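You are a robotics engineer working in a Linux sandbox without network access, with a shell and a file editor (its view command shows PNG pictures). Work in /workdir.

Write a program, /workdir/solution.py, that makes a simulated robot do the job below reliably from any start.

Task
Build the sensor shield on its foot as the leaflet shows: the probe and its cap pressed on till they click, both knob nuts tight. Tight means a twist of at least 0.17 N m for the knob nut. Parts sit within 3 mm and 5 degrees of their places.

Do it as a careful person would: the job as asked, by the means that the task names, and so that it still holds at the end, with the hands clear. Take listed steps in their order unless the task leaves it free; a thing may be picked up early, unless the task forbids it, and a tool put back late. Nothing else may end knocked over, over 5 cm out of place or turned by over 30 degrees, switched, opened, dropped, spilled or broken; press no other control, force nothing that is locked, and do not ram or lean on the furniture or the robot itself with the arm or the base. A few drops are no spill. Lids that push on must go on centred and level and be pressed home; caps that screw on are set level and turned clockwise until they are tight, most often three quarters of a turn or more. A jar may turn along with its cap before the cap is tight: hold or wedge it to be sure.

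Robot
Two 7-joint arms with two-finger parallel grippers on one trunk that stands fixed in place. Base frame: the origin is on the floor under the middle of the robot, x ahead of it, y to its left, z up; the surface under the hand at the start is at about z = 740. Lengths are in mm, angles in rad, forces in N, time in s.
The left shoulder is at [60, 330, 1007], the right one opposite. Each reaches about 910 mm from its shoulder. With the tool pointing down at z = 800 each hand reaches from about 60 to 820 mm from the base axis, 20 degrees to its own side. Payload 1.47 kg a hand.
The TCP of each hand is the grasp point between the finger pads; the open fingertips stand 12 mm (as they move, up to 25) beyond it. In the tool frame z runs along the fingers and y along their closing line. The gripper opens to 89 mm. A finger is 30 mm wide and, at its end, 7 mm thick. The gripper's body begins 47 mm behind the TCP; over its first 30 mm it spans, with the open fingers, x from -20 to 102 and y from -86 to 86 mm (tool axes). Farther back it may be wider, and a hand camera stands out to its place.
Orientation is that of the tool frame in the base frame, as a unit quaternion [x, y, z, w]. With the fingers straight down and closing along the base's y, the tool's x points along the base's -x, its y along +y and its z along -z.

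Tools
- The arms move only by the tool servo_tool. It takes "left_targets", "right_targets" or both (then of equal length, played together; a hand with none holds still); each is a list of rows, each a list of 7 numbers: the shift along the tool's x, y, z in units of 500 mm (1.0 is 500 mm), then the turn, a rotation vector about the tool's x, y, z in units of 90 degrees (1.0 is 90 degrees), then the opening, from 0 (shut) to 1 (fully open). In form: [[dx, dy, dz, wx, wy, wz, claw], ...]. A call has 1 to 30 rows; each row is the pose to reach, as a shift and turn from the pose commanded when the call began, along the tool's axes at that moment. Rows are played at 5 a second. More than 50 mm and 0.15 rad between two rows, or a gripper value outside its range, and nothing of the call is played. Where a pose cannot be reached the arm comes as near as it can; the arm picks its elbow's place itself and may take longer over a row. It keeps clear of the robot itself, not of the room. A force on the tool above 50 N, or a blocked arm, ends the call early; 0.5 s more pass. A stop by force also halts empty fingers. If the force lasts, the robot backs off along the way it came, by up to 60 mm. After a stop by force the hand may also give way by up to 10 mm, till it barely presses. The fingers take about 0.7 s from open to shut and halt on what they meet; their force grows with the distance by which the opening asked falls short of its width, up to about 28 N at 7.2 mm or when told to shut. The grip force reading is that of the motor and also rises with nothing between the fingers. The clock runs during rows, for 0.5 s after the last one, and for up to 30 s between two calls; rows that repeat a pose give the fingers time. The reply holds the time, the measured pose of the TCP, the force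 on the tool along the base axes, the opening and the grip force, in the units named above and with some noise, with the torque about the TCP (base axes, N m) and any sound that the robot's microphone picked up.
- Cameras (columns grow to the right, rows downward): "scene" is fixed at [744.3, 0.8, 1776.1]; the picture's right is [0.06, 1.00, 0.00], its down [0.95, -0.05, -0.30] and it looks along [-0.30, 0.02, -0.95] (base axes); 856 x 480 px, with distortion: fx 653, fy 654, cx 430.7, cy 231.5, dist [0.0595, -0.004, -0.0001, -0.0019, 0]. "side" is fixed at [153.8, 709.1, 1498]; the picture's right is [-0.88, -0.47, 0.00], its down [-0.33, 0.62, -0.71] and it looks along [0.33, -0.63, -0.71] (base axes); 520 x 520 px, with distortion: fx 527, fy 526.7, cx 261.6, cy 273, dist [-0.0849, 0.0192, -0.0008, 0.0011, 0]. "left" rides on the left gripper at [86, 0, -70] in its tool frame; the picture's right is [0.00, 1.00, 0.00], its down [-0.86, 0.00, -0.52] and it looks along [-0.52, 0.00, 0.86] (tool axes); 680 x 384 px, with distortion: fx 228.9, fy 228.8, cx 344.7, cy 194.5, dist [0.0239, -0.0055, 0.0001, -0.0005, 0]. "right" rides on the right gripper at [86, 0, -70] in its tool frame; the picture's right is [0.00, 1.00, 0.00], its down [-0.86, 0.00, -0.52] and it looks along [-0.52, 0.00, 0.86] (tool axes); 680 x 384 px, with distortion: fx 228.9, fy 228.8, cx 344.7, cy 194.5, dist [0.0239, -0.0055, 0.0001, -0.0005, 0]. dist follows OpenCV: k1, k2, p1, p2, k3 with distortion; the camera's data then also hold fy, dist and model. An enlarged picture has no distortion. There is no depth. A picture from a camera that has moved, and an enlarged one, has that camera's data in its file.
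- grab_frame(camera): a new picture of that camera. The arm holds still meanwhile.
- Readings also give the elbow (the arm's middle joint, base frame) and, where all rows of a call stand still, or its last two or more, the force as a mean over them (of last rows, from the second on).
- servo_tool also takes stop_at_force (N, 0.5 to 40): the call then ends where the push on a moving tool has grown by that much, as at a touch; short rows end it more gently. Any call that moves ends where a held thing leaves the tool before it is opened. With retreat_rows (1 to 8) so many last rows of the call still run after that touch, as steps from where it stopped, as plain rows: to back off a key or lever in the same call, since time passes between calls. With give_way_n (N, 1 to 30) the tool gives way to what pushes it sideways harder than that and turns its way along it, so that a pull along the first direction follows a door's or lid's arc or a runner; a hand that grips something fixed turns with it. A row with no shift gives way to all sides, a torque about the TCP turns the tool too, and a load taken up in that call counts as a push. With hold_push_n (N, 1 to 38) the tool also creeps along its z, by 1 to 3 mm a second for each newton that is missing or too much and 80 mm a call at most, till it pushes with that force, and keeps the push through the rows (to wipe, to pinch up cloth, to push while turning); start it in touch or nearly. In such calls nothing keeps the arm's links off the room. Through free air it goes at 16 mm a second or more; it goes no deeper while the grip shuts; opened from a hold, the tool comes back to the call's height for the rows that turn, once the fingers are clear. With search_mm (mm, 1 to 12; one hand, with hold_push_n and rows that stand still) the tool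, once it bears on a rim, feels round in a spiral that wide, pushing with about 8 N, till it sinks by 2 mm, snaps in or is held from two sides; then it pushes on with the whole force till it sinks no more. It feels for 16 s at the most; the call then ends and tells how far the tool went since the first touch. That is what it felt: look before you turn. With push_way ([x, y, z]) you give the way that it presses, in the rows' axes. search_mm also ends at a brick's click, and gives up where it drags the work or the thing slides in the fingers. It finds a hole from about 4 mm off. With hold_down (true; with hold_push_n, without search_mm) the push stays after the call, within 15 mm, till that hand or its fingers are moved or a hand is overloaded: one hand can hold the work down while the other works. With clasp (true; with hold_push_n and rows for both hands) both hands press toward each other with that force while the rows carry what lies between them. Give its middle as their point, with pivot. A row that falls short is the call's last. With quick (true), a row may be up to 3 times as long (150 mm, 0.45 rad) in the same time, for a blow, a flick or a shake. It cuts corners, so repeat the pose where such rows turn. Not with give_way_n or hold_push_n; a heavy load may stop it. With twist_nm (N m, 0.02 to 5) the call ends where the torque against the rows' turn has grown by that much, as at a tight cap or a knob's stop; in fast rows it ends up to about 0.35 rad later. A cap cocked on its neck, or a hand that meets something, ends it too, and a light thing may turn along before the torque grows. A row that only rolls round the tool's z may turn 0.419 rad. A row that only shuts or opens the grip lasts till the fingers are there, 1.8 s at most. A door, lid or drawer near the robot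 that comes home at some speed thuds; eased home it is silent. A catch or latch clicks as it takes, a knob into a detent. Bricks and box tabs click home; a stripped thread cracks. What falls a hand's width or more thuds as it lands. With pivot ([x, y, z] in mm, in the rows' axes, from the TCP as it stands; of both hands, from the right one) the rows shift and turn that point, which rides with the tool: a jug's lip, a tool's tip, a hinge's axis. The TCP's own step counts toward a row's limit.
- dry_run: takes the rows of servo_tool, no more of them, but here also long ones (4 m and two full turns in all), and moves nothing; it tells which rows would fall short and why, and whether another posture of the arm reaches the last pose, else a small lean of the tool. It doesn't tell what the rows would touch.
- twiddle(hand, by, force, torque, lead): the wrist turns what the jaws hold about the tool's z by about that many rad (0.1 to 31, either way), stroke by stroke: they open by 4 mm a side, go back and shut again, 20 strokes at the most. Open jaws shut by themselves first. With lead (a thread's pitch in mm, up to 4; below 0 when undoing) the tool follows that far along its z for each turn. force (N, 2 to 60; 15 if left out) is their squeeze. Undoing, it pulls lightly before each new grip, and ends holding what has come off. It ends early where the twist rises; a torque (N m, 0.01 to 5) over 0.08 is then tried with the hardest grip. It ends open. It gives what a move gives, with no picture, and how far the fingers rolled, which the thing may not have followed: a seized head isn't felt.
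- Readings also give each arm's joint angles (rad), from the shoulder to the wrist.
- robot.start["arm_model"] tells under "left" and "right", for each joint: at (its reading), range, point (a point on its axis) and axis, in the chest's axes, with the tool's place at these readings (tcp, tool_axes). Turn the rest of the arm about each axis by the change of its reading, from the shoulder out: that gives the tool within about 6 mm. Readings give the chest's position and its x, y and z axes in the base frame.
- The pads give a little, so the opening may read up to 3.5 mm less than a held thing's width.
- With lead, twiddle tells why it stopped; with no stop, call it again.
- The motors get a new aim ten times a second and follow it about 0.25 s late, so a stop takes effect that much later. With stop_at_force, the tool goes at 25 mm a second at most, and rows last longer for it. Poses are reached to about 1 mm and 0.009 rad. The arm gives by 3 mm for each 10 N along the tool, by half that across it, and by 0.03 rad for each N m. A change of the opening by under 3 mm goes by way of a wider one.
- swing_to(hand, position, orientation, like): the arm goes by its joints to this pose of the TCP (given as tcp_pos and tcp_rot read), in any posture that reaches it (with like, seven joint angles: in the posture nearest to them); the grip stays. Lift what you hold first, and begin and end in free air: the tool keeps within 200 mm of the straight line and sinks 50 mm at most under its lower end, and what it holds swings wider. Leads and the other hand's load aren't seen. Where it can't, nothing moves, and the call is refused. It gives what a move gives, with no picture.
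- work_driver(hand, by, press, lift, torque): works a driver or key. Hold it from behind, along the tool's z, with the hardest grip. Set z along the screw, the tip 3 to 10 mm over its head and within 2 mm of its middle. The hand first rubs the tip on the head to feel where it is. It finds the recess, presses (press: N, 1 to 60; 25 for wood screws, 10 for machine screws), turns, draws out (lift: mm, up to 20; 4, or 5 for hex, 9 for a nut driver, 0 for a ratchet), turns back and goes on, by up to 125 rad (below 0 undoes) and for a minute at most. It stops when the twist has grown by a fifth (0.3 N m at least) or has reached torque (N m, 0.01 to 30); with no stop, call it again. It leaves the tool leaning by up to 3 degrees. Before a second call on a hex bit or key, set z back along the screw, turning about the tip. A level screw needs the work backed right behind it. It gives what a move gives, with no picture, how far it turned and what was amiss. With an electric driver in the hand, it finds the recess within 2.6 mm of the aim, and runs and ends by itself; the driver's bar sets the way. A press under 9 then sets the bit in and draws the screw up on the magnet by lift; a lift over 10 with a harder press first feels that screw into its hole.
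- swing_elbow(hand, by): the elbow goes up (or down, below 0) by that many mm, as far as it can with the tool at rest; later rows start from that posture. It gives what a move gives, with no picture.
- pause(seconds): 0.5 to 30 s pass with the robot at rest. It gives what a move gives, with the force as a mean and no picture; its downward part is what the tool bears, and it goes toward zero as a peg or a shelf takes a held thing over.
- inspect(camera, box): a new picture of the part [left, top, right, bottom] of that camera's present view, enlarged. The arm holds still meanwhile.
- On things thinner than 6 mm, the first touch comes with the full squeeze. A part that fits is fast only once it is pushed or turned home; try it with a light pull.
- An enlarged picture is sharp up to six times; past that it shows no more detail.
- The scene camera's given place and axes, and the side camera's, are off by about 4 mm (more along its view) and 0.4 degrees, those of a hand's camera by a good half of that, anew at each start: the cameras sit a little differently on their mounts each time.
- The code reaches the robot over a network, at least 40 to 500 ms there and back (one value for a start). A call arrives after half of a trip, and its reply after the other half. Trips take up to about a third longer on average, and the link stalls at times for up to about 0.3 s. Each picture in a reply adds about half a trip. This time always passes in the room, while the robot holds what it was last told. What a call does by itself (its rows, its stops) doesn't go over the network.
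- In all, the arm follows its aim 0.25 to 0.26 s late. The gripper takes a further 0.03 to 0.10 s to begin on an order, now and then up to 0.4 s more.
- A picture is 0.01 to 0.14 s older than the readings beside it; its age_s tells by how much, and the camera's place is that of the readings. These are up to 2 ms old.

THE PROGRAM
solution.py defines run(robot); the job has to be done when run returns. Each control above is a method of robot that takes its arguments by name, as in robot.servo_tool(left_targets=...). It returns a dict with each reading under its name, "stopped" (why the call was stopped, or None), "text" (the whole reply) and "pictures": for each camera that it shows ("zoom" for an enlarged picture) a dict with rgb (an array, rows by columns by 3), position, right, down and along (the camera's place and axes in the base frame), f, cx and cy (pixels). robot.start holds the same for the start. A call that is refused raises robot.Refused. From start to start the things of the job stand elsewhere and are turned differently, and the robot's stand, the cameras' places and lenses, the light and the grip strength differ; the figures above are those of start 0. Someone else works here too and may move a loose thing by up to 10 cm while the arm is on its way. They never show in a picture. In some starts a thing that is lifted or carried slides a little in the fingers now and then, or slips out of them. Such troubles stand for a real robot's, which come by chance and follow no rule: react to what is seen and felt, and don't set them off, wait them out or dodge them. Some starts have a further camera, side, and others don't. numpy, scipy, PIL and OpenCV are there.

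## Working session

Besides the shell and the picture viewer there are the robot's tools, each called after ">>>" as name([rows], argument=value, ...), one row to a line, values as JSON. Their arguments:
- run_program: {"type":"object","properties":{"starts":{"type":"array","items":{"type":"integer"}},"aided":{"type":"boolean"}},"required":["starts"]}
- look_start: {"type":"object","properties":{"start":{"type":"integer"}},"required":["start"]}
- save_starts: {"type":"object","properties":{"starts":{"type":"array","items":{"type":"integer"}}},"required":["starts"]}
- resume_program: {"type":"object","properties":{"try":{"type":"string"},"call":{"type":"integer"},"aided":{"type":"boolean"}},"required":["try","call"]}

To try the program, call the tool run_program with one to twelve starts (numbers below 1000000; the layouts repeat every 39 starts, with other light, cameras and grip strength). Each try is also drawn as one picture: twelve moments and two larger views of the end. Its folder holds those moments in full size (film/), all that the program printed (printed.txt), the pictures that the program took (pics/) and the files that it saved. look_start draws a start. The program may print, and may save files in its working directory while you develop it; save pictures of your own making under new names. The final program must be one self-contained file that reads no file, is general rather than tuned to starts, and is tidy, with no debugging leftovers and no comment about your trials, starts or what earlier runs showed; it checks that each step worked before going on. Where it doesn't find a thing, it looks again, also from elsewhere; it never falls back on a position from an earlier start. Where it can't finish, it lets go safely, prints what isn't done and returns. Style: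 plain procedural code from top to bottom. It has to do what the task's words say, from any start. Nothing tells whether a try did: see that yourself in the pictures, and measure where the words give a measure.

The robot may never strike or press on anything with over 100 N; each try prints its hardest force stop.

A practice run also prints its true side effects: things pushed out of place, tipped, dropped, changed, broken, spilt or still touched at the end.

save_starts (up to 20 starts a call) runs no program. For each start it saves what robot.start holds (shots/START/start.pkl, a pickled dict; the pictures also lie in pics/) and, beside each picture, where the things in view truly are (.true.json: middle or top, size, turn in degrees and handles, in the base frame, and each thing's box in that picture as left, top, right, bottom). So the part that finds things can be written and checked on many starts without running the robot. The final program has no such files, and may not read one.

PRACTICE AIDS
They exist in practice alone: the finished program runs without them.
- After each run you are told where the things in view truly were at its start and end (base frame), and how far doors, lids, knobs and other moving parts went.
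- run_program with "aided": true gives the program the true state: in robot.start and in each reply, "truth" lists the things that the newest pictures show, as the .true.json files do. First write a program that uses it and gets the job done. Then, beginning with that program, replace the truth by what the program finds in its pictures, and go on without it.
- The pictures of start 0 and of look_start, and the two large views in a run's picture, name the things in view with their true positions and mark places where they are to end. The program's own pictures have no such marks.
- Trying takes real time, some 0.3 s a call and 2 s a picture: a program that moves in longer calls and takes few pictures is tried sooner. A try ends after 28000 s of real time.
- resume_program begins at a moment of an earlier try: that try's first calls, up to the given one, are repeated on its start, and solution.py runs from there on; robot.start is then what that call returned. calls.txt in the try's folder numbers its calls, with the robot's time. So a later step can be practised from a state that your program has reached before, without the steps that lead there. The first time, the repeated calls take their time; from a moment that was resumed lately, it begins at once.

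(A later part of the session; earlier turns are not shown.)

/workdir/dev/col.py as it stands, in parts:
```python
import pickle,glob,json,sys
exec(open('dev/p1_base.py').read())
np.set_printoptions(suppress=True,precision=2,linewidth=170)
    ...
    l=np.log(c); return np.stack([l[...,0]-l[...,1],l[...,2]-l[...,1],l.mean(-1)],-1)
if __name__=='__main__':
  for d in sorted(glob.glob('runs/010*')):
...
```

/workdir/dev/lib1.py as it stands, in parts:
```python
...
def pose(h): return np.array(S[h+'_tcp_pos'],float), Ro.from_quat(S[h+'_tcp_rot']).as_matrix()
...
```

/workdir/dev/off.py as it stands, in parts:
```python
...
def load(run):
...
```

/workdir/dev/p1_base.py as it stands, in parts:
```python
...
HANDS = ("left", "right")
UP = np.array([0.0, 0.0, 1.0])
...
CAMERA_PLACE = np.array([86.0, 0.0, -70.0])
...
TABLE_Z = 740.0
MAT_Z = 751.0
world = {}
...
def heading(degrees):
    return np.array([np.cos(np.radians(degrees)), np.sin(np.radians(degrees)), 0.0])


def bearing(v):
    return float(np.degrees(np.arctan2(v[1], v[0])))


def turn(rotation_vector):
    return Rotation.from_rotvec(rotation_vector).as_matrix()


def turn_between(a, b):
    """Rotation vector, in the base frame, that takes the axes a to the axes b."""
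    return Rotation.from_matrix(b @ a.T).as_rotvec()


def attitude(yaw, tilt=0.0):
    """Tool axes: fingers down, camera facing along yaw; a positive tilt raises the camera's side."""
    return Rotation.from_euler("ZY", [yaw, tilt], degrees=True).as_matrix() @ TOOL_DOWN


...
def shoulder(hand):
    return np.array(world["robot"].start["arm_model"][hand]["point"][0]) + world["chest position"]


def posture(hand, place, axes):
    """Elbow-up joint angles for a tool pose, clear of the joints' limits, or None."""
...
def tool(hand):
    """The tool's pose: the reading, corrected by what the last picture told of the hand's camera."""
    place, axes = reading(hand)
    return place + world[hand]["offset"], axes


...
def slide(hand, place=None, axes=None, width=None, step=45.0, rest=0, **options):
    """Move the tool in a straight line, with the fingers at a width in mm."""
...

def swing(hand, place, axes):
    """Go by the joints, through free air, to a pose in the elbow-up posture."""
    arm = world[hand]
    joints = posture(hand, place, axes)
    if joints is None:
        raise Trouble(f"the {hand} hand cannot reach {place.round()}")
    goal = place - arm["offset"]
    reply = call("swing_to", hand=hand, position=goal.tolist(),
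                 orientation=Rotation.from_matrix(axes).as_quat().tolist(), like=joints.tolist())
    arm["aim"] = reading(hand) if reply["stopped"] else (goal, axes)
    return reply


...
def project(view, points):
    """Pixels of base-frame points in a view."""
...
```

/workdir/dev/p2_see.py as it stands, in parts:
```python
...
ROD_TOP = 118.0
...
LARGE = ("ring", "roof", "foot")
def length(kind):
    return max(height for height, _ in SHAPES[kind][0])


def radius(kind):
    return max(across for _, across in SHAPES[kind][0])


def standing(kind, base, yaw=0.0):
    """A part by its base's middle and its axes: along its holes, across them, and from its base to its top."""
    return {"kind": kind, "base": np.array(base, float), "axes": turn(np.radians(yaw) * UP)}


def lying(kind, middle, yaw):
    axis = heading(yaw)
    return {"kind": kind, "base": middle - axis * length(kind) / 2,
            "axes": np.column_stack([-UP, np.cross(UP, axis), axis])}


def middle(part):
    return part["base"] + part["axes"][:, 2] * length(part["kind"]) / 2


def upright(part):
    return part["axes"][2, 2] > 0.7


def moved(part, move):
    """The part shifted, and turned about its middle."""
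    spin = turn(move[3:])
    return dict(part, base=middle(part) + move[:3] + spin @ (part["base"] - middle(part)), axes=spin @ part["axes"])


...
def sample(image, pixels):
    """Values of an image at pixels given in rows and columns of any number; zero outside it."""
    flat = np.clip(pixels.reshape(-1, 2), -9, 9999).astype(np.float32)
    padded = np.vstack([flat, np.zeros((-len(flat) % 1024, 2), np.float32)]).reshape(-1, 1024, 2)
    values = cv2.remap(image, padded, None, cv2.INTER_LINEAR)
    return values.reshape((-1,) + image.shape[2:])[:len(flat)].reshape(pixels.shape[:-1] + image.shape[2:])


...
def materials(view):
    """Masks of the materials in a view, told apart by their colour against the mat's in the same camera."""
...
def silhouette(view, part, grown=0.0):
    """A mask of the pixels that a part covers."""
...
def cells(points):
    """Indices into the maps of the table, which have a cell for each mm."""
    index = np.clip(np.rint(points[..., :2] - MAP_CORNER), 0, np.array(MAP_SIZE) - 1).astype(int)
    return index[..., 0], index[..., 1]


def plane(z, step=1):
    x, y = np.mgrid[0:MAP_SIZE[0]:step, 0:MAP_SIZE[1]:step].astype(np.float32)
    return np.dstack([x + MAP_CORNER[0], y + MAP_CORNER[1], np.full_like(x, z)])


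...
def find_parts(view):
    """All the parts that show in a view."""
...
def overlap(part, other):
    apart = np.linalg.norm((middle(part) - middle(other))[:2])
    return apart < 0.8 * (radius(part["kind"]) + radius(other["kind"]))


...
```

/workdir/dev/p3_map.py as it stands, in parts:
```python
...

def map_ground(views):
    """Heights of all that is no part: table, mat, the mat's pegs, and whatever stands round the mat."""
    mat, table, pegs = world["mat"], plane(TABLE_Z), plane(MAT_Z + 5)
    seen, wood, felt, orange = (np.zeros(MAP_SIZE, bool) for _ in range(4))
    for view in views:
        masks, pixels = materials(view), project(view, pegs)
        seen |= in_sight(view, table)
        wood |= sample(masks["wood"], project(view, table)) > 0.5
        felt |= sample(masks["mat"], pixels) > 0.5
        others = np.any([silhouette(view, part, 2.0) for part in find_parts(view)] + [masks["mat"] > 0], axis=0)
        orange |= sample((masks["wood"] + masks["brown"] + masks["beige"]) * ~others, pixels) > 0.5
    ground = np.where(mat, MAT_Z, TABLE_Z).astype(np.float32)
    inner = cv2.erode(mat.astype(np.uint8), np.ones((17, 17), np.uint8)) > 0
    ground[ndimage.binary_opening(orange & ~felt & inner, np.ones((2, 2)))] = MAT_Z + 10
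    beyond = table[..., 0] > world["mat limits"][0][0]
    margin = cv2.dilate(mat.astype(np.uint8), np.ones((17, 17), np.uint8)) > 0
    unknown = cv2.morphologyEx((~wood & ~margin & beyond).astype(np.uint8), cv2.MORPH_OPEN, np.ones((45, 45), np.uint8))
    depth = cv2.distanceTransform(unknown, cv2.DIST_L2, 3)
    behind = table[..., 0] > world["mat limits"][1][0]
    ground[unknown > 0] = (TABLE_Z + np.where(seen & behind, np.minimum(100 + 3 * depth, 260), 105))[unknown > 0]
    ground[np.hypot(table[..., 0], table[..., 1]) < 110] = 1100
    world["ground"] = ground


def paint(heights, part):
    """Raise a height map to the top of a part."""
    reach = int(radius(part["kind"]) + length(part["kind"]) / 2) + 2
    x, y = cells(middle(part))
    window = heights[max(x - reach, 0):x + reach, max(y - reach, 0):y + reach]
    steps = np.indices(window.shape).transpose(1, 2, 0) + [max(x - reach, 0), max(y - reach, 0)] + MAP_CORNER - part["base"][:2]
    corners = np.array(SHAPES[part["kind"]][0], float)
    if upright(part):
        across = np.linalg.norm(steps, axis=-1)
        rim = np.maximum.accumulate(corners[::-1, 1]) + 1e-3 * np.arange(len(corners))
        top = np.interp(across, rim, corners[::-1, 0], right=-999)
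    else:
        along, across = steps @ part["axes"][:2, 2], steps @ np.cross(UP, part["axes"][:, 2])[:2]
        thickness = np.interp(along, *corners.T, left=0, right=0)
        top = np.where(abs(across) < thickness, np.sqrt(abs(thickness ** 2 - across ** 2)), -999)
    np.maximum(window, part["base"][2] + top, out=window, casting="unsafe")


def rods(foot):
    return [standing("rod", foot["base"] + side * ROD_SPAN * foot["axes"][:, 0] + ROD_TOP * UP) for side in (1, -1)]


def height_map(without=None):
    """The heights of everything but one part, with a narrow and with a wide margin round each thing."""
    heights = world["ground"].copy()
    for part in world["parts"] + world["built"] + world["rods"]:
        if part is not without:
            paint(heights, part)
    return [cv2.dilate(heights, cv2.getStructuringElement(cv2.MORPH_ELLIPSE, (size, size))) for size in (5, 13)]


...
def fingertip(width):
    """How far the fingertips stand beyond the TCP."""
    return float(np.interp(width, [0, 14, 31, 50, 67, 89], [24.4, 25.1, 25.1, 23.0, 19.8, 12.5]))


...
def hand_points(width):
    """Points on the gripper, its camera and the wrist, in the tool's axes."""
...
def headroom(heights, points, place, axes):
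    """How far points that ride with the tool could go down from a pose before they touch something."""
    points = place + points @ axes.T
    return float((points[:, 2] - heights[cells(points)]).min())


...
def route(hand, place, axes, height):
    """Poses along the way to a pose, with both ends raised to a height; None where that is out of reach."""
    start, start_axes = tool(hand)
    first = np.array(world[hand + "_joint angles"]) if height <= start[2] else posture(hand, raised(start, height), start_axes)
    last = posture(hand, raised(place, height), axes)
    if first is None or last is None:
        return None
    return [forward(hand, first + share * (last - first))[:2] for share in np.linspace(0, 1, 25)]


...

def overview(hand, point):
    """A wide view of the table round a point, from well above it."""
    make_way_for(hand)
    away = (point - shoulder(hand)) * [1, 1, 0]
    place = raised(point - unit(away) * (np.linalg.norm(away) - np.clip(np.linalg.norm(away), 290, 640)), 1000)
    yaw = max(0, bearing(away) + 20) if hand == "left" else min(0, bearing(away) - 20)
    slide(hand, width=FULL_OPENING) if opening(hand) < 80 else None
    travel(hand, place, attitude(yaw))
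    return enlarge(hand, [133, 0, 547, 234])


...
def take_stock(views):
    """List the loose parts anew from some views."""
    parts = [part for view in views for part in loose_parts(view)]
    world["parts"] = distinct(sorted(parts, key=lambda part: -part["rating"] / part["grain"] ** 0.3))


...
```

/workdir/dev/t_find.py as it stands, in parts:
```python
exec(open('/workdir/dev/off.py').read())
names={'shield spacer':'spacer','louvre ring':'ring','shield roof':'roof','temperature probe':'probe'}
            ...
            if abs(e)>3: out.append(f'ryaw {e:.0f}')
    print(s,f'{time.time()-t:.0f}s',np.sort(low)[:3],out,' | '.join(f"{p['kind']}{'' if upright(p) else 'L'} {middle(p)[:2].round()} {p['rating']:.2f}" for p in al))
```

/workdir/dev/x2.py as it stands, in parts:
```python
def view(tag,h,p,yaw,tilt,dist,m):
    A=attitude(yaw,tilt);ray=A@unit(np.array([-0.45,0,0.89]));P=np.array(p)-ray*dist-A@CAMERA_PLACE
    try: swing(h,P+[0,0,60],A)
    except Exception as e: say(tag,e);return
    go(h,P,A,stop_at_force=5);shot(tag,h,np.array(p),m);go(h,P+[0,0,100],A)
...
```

View /tmp/a.png

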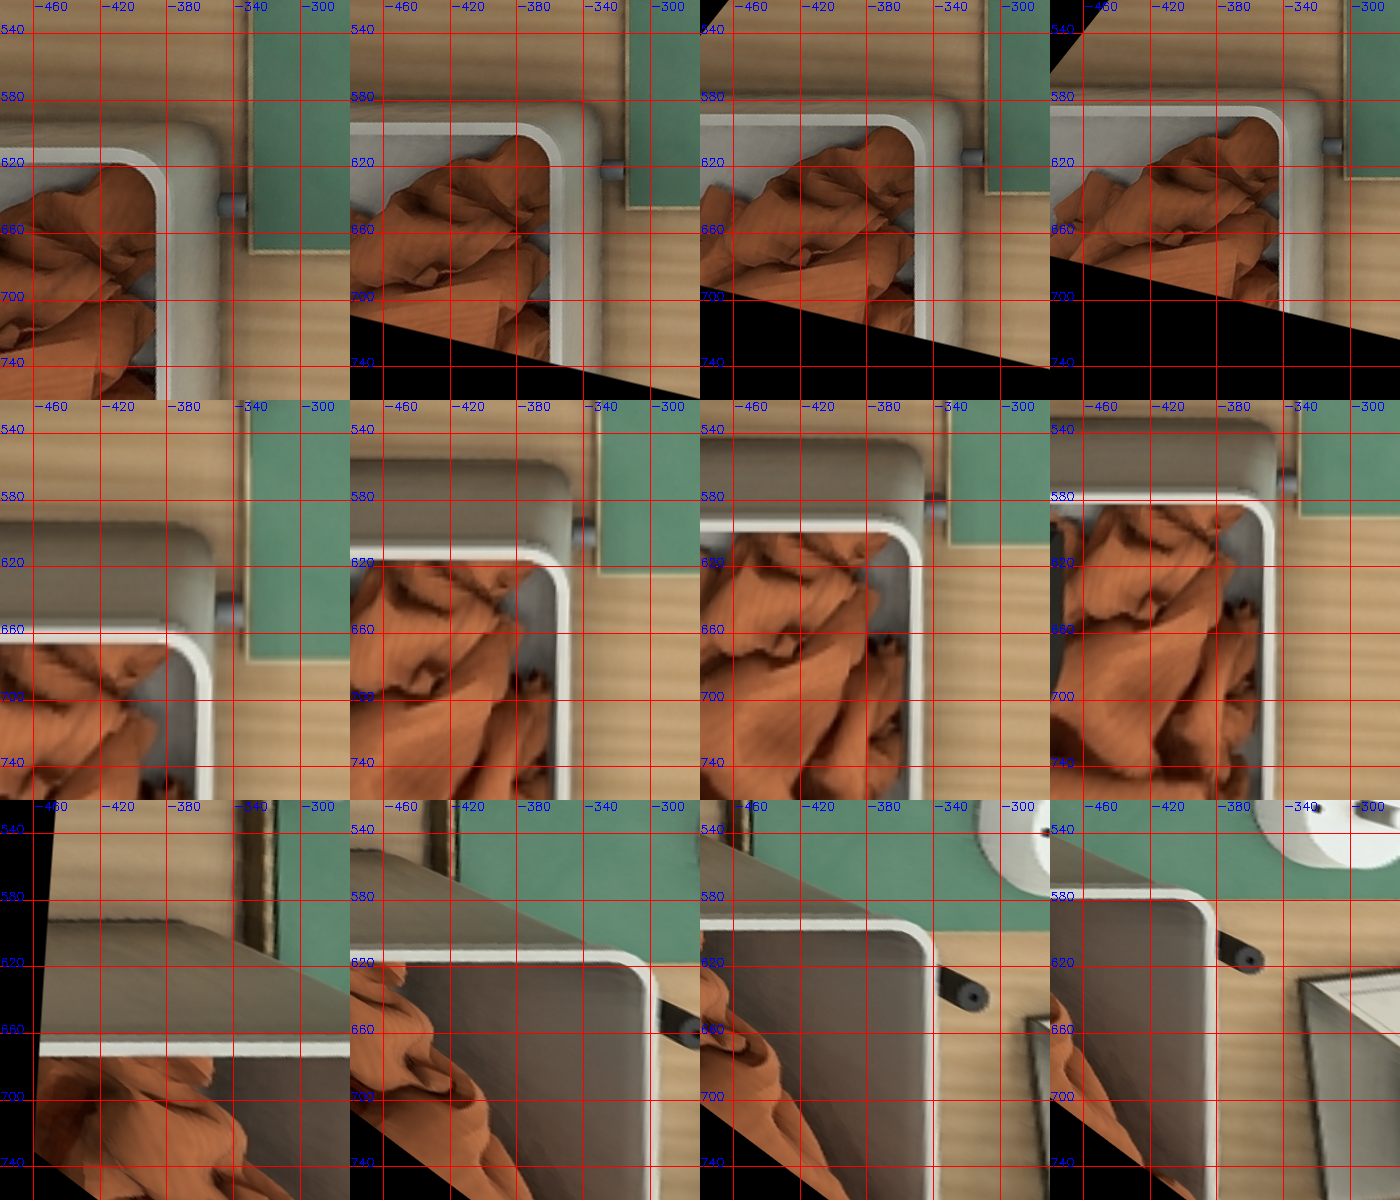

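```bash
cd /workdir
python3 - <<'EOF'
s=open('dev/p3_map.py').read()
def rep(a,b):
    global s
    assert s.count(a)==1,a
    s=s.replace(a,b)
a=s.index('def map_ground');b=s.index('def paint')
s=s[:a]+'''def disc(size):
    return cv2.getStructuringElement(cv2.MORPH_ELLIPSE, (size, size))


def seen_as(views, mask_of, z):
    """The cells that show in some view as a given mask, taken at one height."""
    points = plane(z)
    return np.any([sample(mask_of(view).astype(np.float32), project(view, points)) > 0.5 for view in views], axis=0)


def part_pixels(view):
    masks = [silhouette(view, part, 2.0) for part in find_parts(view) if part["rating"] > 0.21]
    return np.any(masks + [np.zeros(view["rgb"].shape[:2], bool)], axis=0)


def open_ground(view):
    return materials(view)["wood"] + materials(view)["mat"] + part_pixels(view) > 0


def peg_pixels(view):
    return (materials(view)["mat"] + materials(view)["grey"] + part_pixels(view)) == 0


def map_ground(views):
    """Heights of all that is no part: table, mat, the mat's pegs, and whatever stands round the mat."""
    mat, (low, high) = world["mat"].astype(np.uint8), world["mat limits"]
    ground = np.where(mat, MAT_Z, TABLE_Z).astype(np.float32)
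    pegs = seen_as(views, peg_pixels, MAT_Z + 5) & ~seen_as(views, lambda view: materials(view)["mat"], MAT_Z + 5)
    ground[ndimage.binary_opening(pegs & (cv2.erode(mat, disc(17)) > 0), np.ones((2, 2)))] = MAT_Z + 10
    x, y, _ = plane(0).transpose(2, 0, 1)
    beside = (y < low[1]) | (y > high[1])
    taken = np.where(beside, ~seen_as(views, open_ground, TABLE_Z + 80), ~seen_as(views, open_ground, TABLE_Z))
    taken = ndimage.binary_fill_holes(cv2.morphologyEx((taken & (x > low[0])).astype(np.uint8), cv2.MORPH_CLOSE, disc(15)))
    taken = (cv2.morphologyEx(taken.astype(np.uint8), cv2.MORPH_OPEN, disc(41)) > 0) & (cv2.dilate(mat, disc(29)) == 0)
    ground[taken] = TABLE_Z + np.where(beside, 88, np.minimum(60 + 3.5 * np.cumsum(taken, axis=0), 260))[taken]
    ground[np.hypot(x, y) < 110] = 1100
    world["ground"] = ground


'''+s[b:]
rep('''        if part is not without:
''','''        if not any(part is other for other in without):
''')
rep('def height_map(without=None):','def height_map(*without):')
rep('everything but one part, with','everything but some parts, with')
rep('cv2.getStructuringElement(cv2.MORPH_ELLIPSE, (size, size))) for size in (5, 13)','disc(size)) for size in (5, 13)')
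open('dev/p3_map.py','w').write(s)
s=open('dev/p1_base.py').read()
rep('''def swing(hand''','''def nudge(hand, shift, spin=np.zeros(3), **options):
    """Move the tool by a shift and a turn from where it was last sent."""
    place, axes = world[hand]["aim"]
    return slide(hand, place + world[hand]["offset"] + shift, turn(spin) @ axes, **options)


def settle(hand, place, axes, within):
    """Take up what the arm falls short of a pose."""
    for _ in range(5):
        now, now_axes = tool(hand)
        spin = turn_between(now_axes, axes)
        miss = place - now + np.cross(spin, 25 * axes[:, 2])
        if np.linalg.norm(miss * [1, 1, 0.6]) < within and np.linalg.norm(spin) < 0.012:
            return
        if nudge(hand, 0.7 * (place - now), 0.6 * spin, stop_at_force=6)["stopped"]:
            return


def swing(hand''')
open('dev/p1_base.py','w').write(s)
EOF
cat > dev/p4_plan.py <<'EOF'


# ---------------------------------------------------------------- choosing how to take and to put a part

# For each kind: the band of heights that the pads may take, its width, and the fingertips' height when it stands.
GRIPS = {
    "spacer": (0.0, 16.0, 14.0, 3.0),
    "nut": (3.5, 18.0, 23.0, 5.5),
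    "probe": (0.0, 26.0, 16.0, 11.0),
    "cap": (0.0, 27.0, 18.8, 9.0),
    "ring": (14.0, 24.0, 50.0, 15.5),
    "roof": (13.5, 26.5, 16.0, 15.0),
}
RELEASE = 7.0


def in_tool(part, place, axes):
    return dict(part, base=(part["base"] - place) @ axes, axes=axes.T @ part["axes"])


def in_room(held, place, axes):
    return dict(held, base=place + axes @ held["base"], axes=axes @ held["axes"])


def tool_pose(held, goal):
    """The tool's pose that puts a held part in a given pose."""
    axes = goal["axes"] @ held["axes"].T
    return goal["base"] - axes @ held["base"], axes


def grip_middle(part):
    low, high = GRIPS[part["kind"]][:2]
    return part["base"] + part["axes"][:, 2] * (low + high) / 2


def by_the_ends(held):
    return abs(held["axes"][1, 2]) > 0.7


def grip_width(held):
    return length(held["kind"]) if by_the_ends(held) else GRIPS[held["kind"]][2]


def bite(held):
    """A measure, in square mm, of how much of a part lies well within the pads."""
    low, high = GRIPS[held["kind"]][:2]
    points = np.arange(low + 0.25, high, 0.5)[:, None] * UP
    if by_the_ends(held):
        points = 5 * np.array([heading(angle) for angle in range(0, 360, 15)])
    x, _, z = (held["base"] + points @ held["axes"].T).T
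    return float(np.clip(np.minimum(15 - abs(x), fingertip(grip_width(held)) - z), 0, 5).sum() / 2)


def ways_to_take(part):
    """Yaws, tilts, offsets and spare openings of the hand, each after its cost, the plainest first."""
    kind, own_yaw = part["kind"], bearing(part["axes"][:, 0 if upright(part) else 2])
    if kind in LARGE:
        yaws = [(abs(skew) / 30, own_yaw + skew + half) for skew in (0, -12, 12, -24, 24) for half in (0, 180)]
    elif upright(part):
        yaws = [(0, yaw) for yaw in range(0, 360, 15)]
    else:
        yaws = [(0, own_yaw), (0, own_yaw + 180)] + [(2, own_yaw + 90), (2, own_yaw - 90)] * (kind in ("spacer", "nut"))
    offsets = (0, -4, 4, -8, 8, -11, 11) if upright(part) else range(-18, 19, 2)
    return sorted((cost + abs(tilt) / 20 + abs(offset) / 8 + (spare < 10), yaw, tilt, offset, spare) for cost, yaw in yaws
                  for tilt in (0, -10, 10, -20, 20, -30, 30, 45, 60) for offset in offsets for spare in (10, 5))


def grasp(part, maps, yaw, tilt, offset, spare):
    """The tool's pose for one way to take a part, as low as is wanted and there is room for; or None."""
    axes = attitude(yaw, tilt)
    width = grip_width(in_tool(part, np.zeros(3), axes))
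    corners = np.array([[-15, 0, fingertip(width)], [15, 0, fingertip(width)]]) @ axes.T
    edge = corners[0] + (corners[1] - corners[0]) * (0.5 - 0.4 * np.clip(tilt / 20, -1, 1))
    place = grip_middle(part) + heading(yaw) * offset - edge
    lowest = part["base"][2] + GRIPS[part["kind"]][3] if upright(part) else middle(part)[2] - radius(part["kind"]) + 1.2
    place[2] = lowest - corners[:, 2].min()
    points = np.vstack([hand_points(round(width)), hand_points(round(width + spare))])
    place[2] += max(0.0, 1.0 - headroom(maps[0], points, place, axes))
    held = in_tool(part, place, axes)
    if bite(held) < 12:
        return None
    cost = 70 / bite(held) + 1.5 * (headroom(maps[1], points, place, axes) < 0)
    return {"part": part, "place": place, "axes": axes, "width": width + spare, "held": held, "cost": cost}


def lookout(take, maps):
    """A place for the tool, short of a grasp, from where the camera has a clear view of the part; or None."""
    axes, target = take["axes"], middle(take["part"]) + 8 * UP
    place = target - axes[:, 2] * (70 + 0.5 * radius(take["part"]["kind"]) + length(take["part"]["kind"]) / 2)
    points = hand_points(round(take["width"]))
    place[2] += max(0.0, 20 - headroom(np.maximum(maps[1], target[2]), points, place, axes))
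    line = np.linspace(target, place + axes @ CAMERA_PLACE, 60)[8:]
    return place if (line[:, 2] > maps[0][cells(line)]).all() else None


def way_to_put(held, goal, maps):
    """The tool's lowest pose over a goal, and its cost; or None where the hand has no room."""
    place, axes = tool_pose(held, goal)
    if abs(axes[2, 1]) > 0.1 or axes[2, 2] > 0.1 or axes[2, 0] < -0.8:
        return None
    if goal["how"] == "screw" and (axes[2, 2] > -0.999 or abs(held["base"][0]) > 1.5):
        return None
    points = np.vstack([hand_points(round(grip_width(held))), hand_points(round(grip_width(held) + RELEASE))])
    short = max(0.0, 0.8 - headroom(maps[0], points, place, axes))
    if short > goal["may fall"]:
        return None
    cramped = headroom(maps[1], points, place + short * UP, axes) < -0.5
    hidden = goal["how"] == "press" and abs(axes[:, 1] @ world["built"][0]["axes"][:, 0]) < 0.2
    return {"goal": goal, "put place": place + short * UP, "put axes": axes,
            "put cost": short / (20 if goal["how"] == "thread" else 3) + 1.5 * cramped + 0.7 * hidden}


def best_move(part, goals, bound=14.0):
    """The cheapest way for one hand to take a part and put it in one of some poses, if any is under a bound."""
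    maps, best = height_map(part), None
    put_maps = [maps[0], height_map(part, *[rod for rod in world["rods"] if overlap(rod, goals[0])])[1]]
    hands = [hand for hand in HANDS if all(
        np.linalg.norm((middle(thing) - shoulder(hand))[:2]) < 900 for thing in (part, goals[0]))]
    puts = {}
    for cost, *way in ways_to_take(part):
        if cost + 1 >= bound:
            break
        take = None if (part["kind"], round(way[0] / 15) % 24, way[1], *(middle(part)[:2] // 10)) in world["failed"] else grasp(part, maps, *way)
        if take is None or cost + take["cost"] >= bound:
            continue
        key = np.r_[take["held"]["axes"][:, 2], grip_middle(take["held"])].round(2).tobytes()
        if key not in puts or part["kind"] in LARGE or goals[0]["how"] == "rest":
            puts[key] = sorted(filter(None, (way_to_put(take["held"], goal, put_maps) for goal in goals)), key=lambda put: put["put cost"])
        if not puts[key] or cost + take["cost"] + puts[key][0]["put cost"] >= bound:
            continue
        take["lookout"] = lookout(take, maps)
        for hand in hands if take["lookout"] is not None else ():
            joints = posture(hand, take["place"], take["axes"])
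            if joints is None or posture(hand, take["lookout"], take["axes"]) is None:
                continue
            start = cost + take["cost"] + 0.7 * world[hand]["parked"] + 0.2 * min(2.0, abs(joints - world[hand + "_joint angles"]).max())
            for put in puts[key]:
                if start + put["put cost"] >= bound:
                    break
                if hand not in put:
                    over = put["put place"] + UP * max(put["goal"]["entry"] + 15, 40)
                    put[hand] = None if posture(hand, over, put["put axes"]) is None else posture(hand, put["put place"], put["put axes"])
                total = np.inf if put[hand] is None else start + put["put cost"] + 0.25 * abs(put[hand] - joints).max()
                if total < bound:
                    best, bound = {**take, **put, "hand": hand, "total": total, "way": way}, total - 0.05
    return best and dict(best, goal=dict(best["goal"], axes=best["put axes"] @ best["held"]["axes"]))


def aim_at(part, how, entry=0.0, may_fall=0.0):
    """A goal: a part's pose, how it gets there, from what height it is guided, and how far it may slide by itself."""
    return dict(part, **{"how": how, "entry": entry, "may fall": may_fall})


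def turned(goal, step=15):
    return [dict(goal, axes=turn(np.radians(yaw) * UP) @ goal["axes"]) for yaw in range(0, 360, step)]


def free_spots(part):
    """Bare places on the mat with room for a part and the fingers, the handiest first."""
    bare = cv2.distanceTransform((world["mat"] & (height_map(part)[0] <= MAT_Z)).astype(np.uint8), cv2.DIST_L2, 3)[::5, ::5]
    points, foot = plane(MAT_Z, 5), world["built"][0]["base"]
    need = radius(part["kind"]) + (2 if part["kind"] in LARGE else 14)
    reach = np.max([np.linalg.norm((points - shoulder(hand))[..., :2], axis=-1) for hand in HANDS], axis=0)
    merit = (np.minimum(bare, need + 25) + 0.4 * np.minimum(np.linalg.norm(points - foot, axis=-1), 150)
             - 0.3 * np.maximum(reach - 640, 0) - 0.03 * np.linalg.norm(points - middle(part), axis=-1))
    merit[bare < need] = -np.inf
    spots = []
    while len(spots) < 5 and merit.max() > -np.inf:
        spots.append(points[np.unravel_index(merit.argmax(), merit.shape)].astype(float))
        merit[np.linalg.norm(points - spots[-1], axis=-1) < 60] = -np.inf
    return spots


def rests(kind, spot, on_end, step):
    """Poses in which a part can be set down on a spot."""
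    part = standing(kind, spot) if on_end else lying(kind, spot + radius(kind) * UP, 0)
    return [aim_at(moved(part, np.r_[0, 0, 0, np.radians(yaw) * UP]), "rest", may_fall=3.0 if on_end else 1.0)
            for yaw in range(0, 360, step)]


def with_part_at(part, pose, plan):
    """What a plan gives once a part has been moved to another pose."""
    parts = world["parts"]
    world["parts"] = [other for other in parts if other is not part] + [pose]
    result = plan(pose)
    world["parts"] = parts
    return result


def relay_move(part, goals):
    """A move to a free spot from where the part is easier to take on: a nut is stood up, other parts keep their lie."""
    kind = part["kind"]
    for spot in free_spots(part):
        if upright(part) or kind == "nut":
            poses = rests(kind, spot, True, 30)
            fit_poses = poses if kind in LARGE else poses[:1]
            ready = [pose for pose in fit_poses if with_part_at(part, pose, lambda pose: best_move(pose, goals, 6.0))]
            move = ready and best_move(part, ready if kind in LARGE else poses)
            if move:
                return move
    for spot in [] if upright(part) else free_spots(part):
        onward = rests(kind, spot, True, 30) if kind == "nut" else goals
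        ready = [pose for pose in rests(kind, spot, False, 30) if with_part_at(part, pose, lambda pose: best_move(pose, onward, 9.0))]
        move = ready and best_move(part, ready)
        if move:
            return move
    return None


def next_move(parts, goals):
    """The best move for one of some parts: straight to the goal, by way of a free spot, or a neighbour out of the way."""
    best = None
    for part in parts:
        best = best_move(part, goals, best["total"] - 0.1 if best else 9.0) or best
    for part in [] if best else parts:
        best = best or relay_move(part, goals) or best_move(part, goals)
    for part in [] if best else parts:
        for other in world["parts"]:
            gap = np.linalg.norm(middle(other) - middle(part)) - radius(other["kind"]) - radius(part["kind"])
            if other is not part and gap < 25:
                for spot in free_spots(other)[:2]:
                    best = best or best_move(other, rests(other["kind"], spot, upright(other), 30))
    return best


# ---------------------------------------------------------------- the leaflet's steps

PITCH = 18.0


def steps(foot):
    """The parts in the leaflet's order, each as the poses in which it may end."""
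    base, yaw = foot["base"], bearing(foot["axes"][:, 0])
    rod_tops = [rod["base"] for rod in rods(foot)]
    plan = [("the probe", turned(aim_at(standing("probe", base + 16 * UP), "press", 7.0))),
            ("the cap", turned(aim_at(standing("cap", base + 43 * UP), "press", 20.0)))]
    for level in range(5):
        seat = 16 + level * PITCH
        for top in rod_tops:
            spacer = standing("spacer", top + (seat - ROD_TOP) * UP)
            plan.append((f"a spacer of level {level + 1}", turned(aim_at(spacer, "thread", ROD_TOP - seat, ROD_TOP - seat - 13))))
        plate = standing("ring" if level < 4 else "roof", base + (seat + 4) * UP, yaw)
        plan.append((f"ring {level + 1}" if level < 4 else "the roof", turned(aim_at(plate, "thread", ROD_TOP - seat - 16, 4.0), 180)))
    for top in rod_tops:
        nut = standing("nut", top + (16 + 5 * PITCH - ROD_TOP) * UP)
        plan.append(("a knob nut", turned(aim_at(nut, "screw", ROD_TOP - 16 - 5 * PITCH))))
    return plan
EOF
cat > dev/t_plan.py <<'EOF'
exec(open('/workdir/dev/off.py').read())
def P(p): return f"{p['kind']}{'' if upright(p) else 'L%.0f'%bearing(p['axes'][:,2])} {middle(p)[:2].round()}"
def simulate(verbose):
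    world['failed']=set();bad=[];nrel=0;worst=0
    for name,goals in steps(world['built'][0]):
        for hop in range(5):
            t=time.time();c=[p for p in world['parts'] if p['kind']==goals[0]['kind']];m=next_move(c,goals)
            if not m:
                bad.append((name,[P(p) for p in c]));world['parts']=[p for p in world['parts'] if not c or p is not c[0]];world['built'].append(goals[0]);break
            pa=m['put axes'];worst=max(worst,m['total'])
            if verbose or m['total']>6 or m['goal']['how']=='rest':
                print(f"  {name}: {P(m['part'])} {m['hand']} way {np.array(m['way']).round()} bite {bite(m['held']):.0f} -> {m['goal']['how']} {P(m['goal'])} yaw {bearing(np.cross(pa[:,1],UP)):.0f} tilt {np.degrees(np.arctan2(pa[2,0],-pa[2,2])):.0f} short {m['put place'][2]-tool_pose(m['held'],m['goal'])[0][2]:.0f} cost {m['total']:.1f} {time.time()-t:.1f}s")
            world['parts']=[p for p in world['parts'] if p is not m['part']]
            h=m['hand'];world[h+'_joint angles']=m[h];world[h]['parked']=False;world[HANDS[1-HANDS.index(h)]]['parked']=True
            if m['goal']['how']=='rest': world['parts'].append({k:m['goal'][k] for k in('kind','base','axes')});nrel+=1
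            else: world['built'].append(m['goal']);break
    return bad,nrel
if __name__=='__main__':
  for run in sys.argv[2:]:
    V=load(run);sv=[v for v in V if v['tag']=='overview'][:6];world['built']=world['built'][:1];map_ground(sv);take_stock(sv)
    t=time.time();print(run,len(world['parts']));print(simulate(int(sys.argv[1])),f'{time.time()-t:.0f}s')
EOF
timeout 550 python3 dev/t_plan.py 1 runs/013_start18
```

```text
runs/013_start18 21
  the probe: probeL180 [ 427. -134.] right way [360.  10. -16.  10.] bite 22 -> rest probeL150 [500. -50.] yaw -30 tilt 10 short 0 cost 7.4 12.0s
  the probe: probeL150 [500. -50.] right way [150.  60.   4.  10.] bite 35 -> press probe [631.  20.] yaw -0 tilt -30 short 0 cost 7.1 1.0s
  the cap: cap [439. 147.] right way [ 0  0  0 10] bite 62 -> press cap [631.  20.] yaw -45 tilt 0 short 0 cost 1.3 0.4s
  a spacer of level 1: spacer [566. -81.] right way [255   0   0  10] bite 52 -> thread spacer [631.  57.] yaw -120 tilt 0 short 30 cost 3.2 13.7s
  a spacer of level 1: spacer [ 596. -141.] right way [195   0   0  10] bite 52 -> thread spacer [631. -17.] yaw -120 tilt 0 short 30 cost 3.1 12.5s
  ring 1: ring [536. 185.] right way [270.   0.   0.  10.] bite 30 -> thread ring [631.  20.] yaw -90 tilt 0 short 0 cost 2.5 0.9s
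  a spacer of level 2: spacer [541. -12.] right way [240   0   0  10] bite 52 -> thread spacer [631.  57.] yaw -120 tilt 0 short 12 cost 2.2 5.6s
  a spacer of level 2: spacer [ 530. -338.] right way [135   0   0  10] bite 52 -> thread spacer [631. -17.] yaw 120 tilt 0 short 12 cost 2.4 5.0s
  ring 2: ring [686. 335.] left way [90.  0.  0. 10.] bite 30 -> thread ring [631.  20.] yaw 90 tilt 0 short 0 cost 3.4 1.3s
  a spacer of level 3: spacer [425. -90.] left way [15  0  0 10] bite 52 -> thread spacer [631.  57.] yaw 15 tilt 0 short 8 cost 2.0 4.0s
  a spacer of level 3: spacer [ 565. -189.] left way [ 30 -10   0  10] bite 45 -> thread spacer [631. -17.] yaw 90 tilt -10 short 4 cost 2.6 3.6s
  ring 3: ring [686. 185.] left way [90.  0.  0. 10.] bite 30 -> thread ring [631.  20.] yaw 90 tilt 0 short 0 cost 2.5 0.2s
  a spacer of level 4: spacer [ 437. -279.] left way [ 0  0 -8 10] bite 52 -> thread spacer [631.  57.] yaw 0 tilt 0 short 8 cost 3.1 5.4s
  a spacer of level 4: spacer [ 564. -396.] right way [90  0 -4 10] bite 52 -> thread spacer [631. -17.] yaw 105 tilt 0 short 8 cost 3.3 4.4s
  ring 4: ring [536. 335.] left way [90.  0.  0. 10.] bite 30 -> thread ring [631.  20.] yaw 90 tilt 0 short 0 cost 3.5 0.7s
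  a spacer of level 5: spacer [487.  77.] left way [120   0  11  10] bite 44 -> thread spacer [631.  57.] yaw 75 tilt 0 short 0 cost 3.4 3.3s
  a spacer of level 5: spacer [442.  30.] left way [  0   0 -11  10] bite 44 -> thread spacer [631. -17.] yaw 75 tilt 0 short 0 cost 3.5 2.4s
  the roof: roof [ 681. -150.] right way [90.  0.  0. 10.] bite 45 -> thread roof [631.  20.] yaw 90 tilt 0 short 0 cost 2.4 0.2s
  a knob nut: nut [ 462. -174.] right way [45  0  0 10] bite 50 -> screw nut [631.  57.] yaw 60 tilt 0 short 0 cost 2.0 0.7s
  a knob nut: nutL175 [ 791. -237.] right way [175.  60.   2.  10.] bite 27 -> rest nut [505. -50.] yaw 60 tilt -30 short 2 cost 8.5 2.6s
  a knob nut: nut [505. -50.] right way [60  0  0 10] bite 50 -> screw nut [631. -17.] yaw 60 tilt 0 short 0 cost 1.8 0.7s
([], 2) 81s
```

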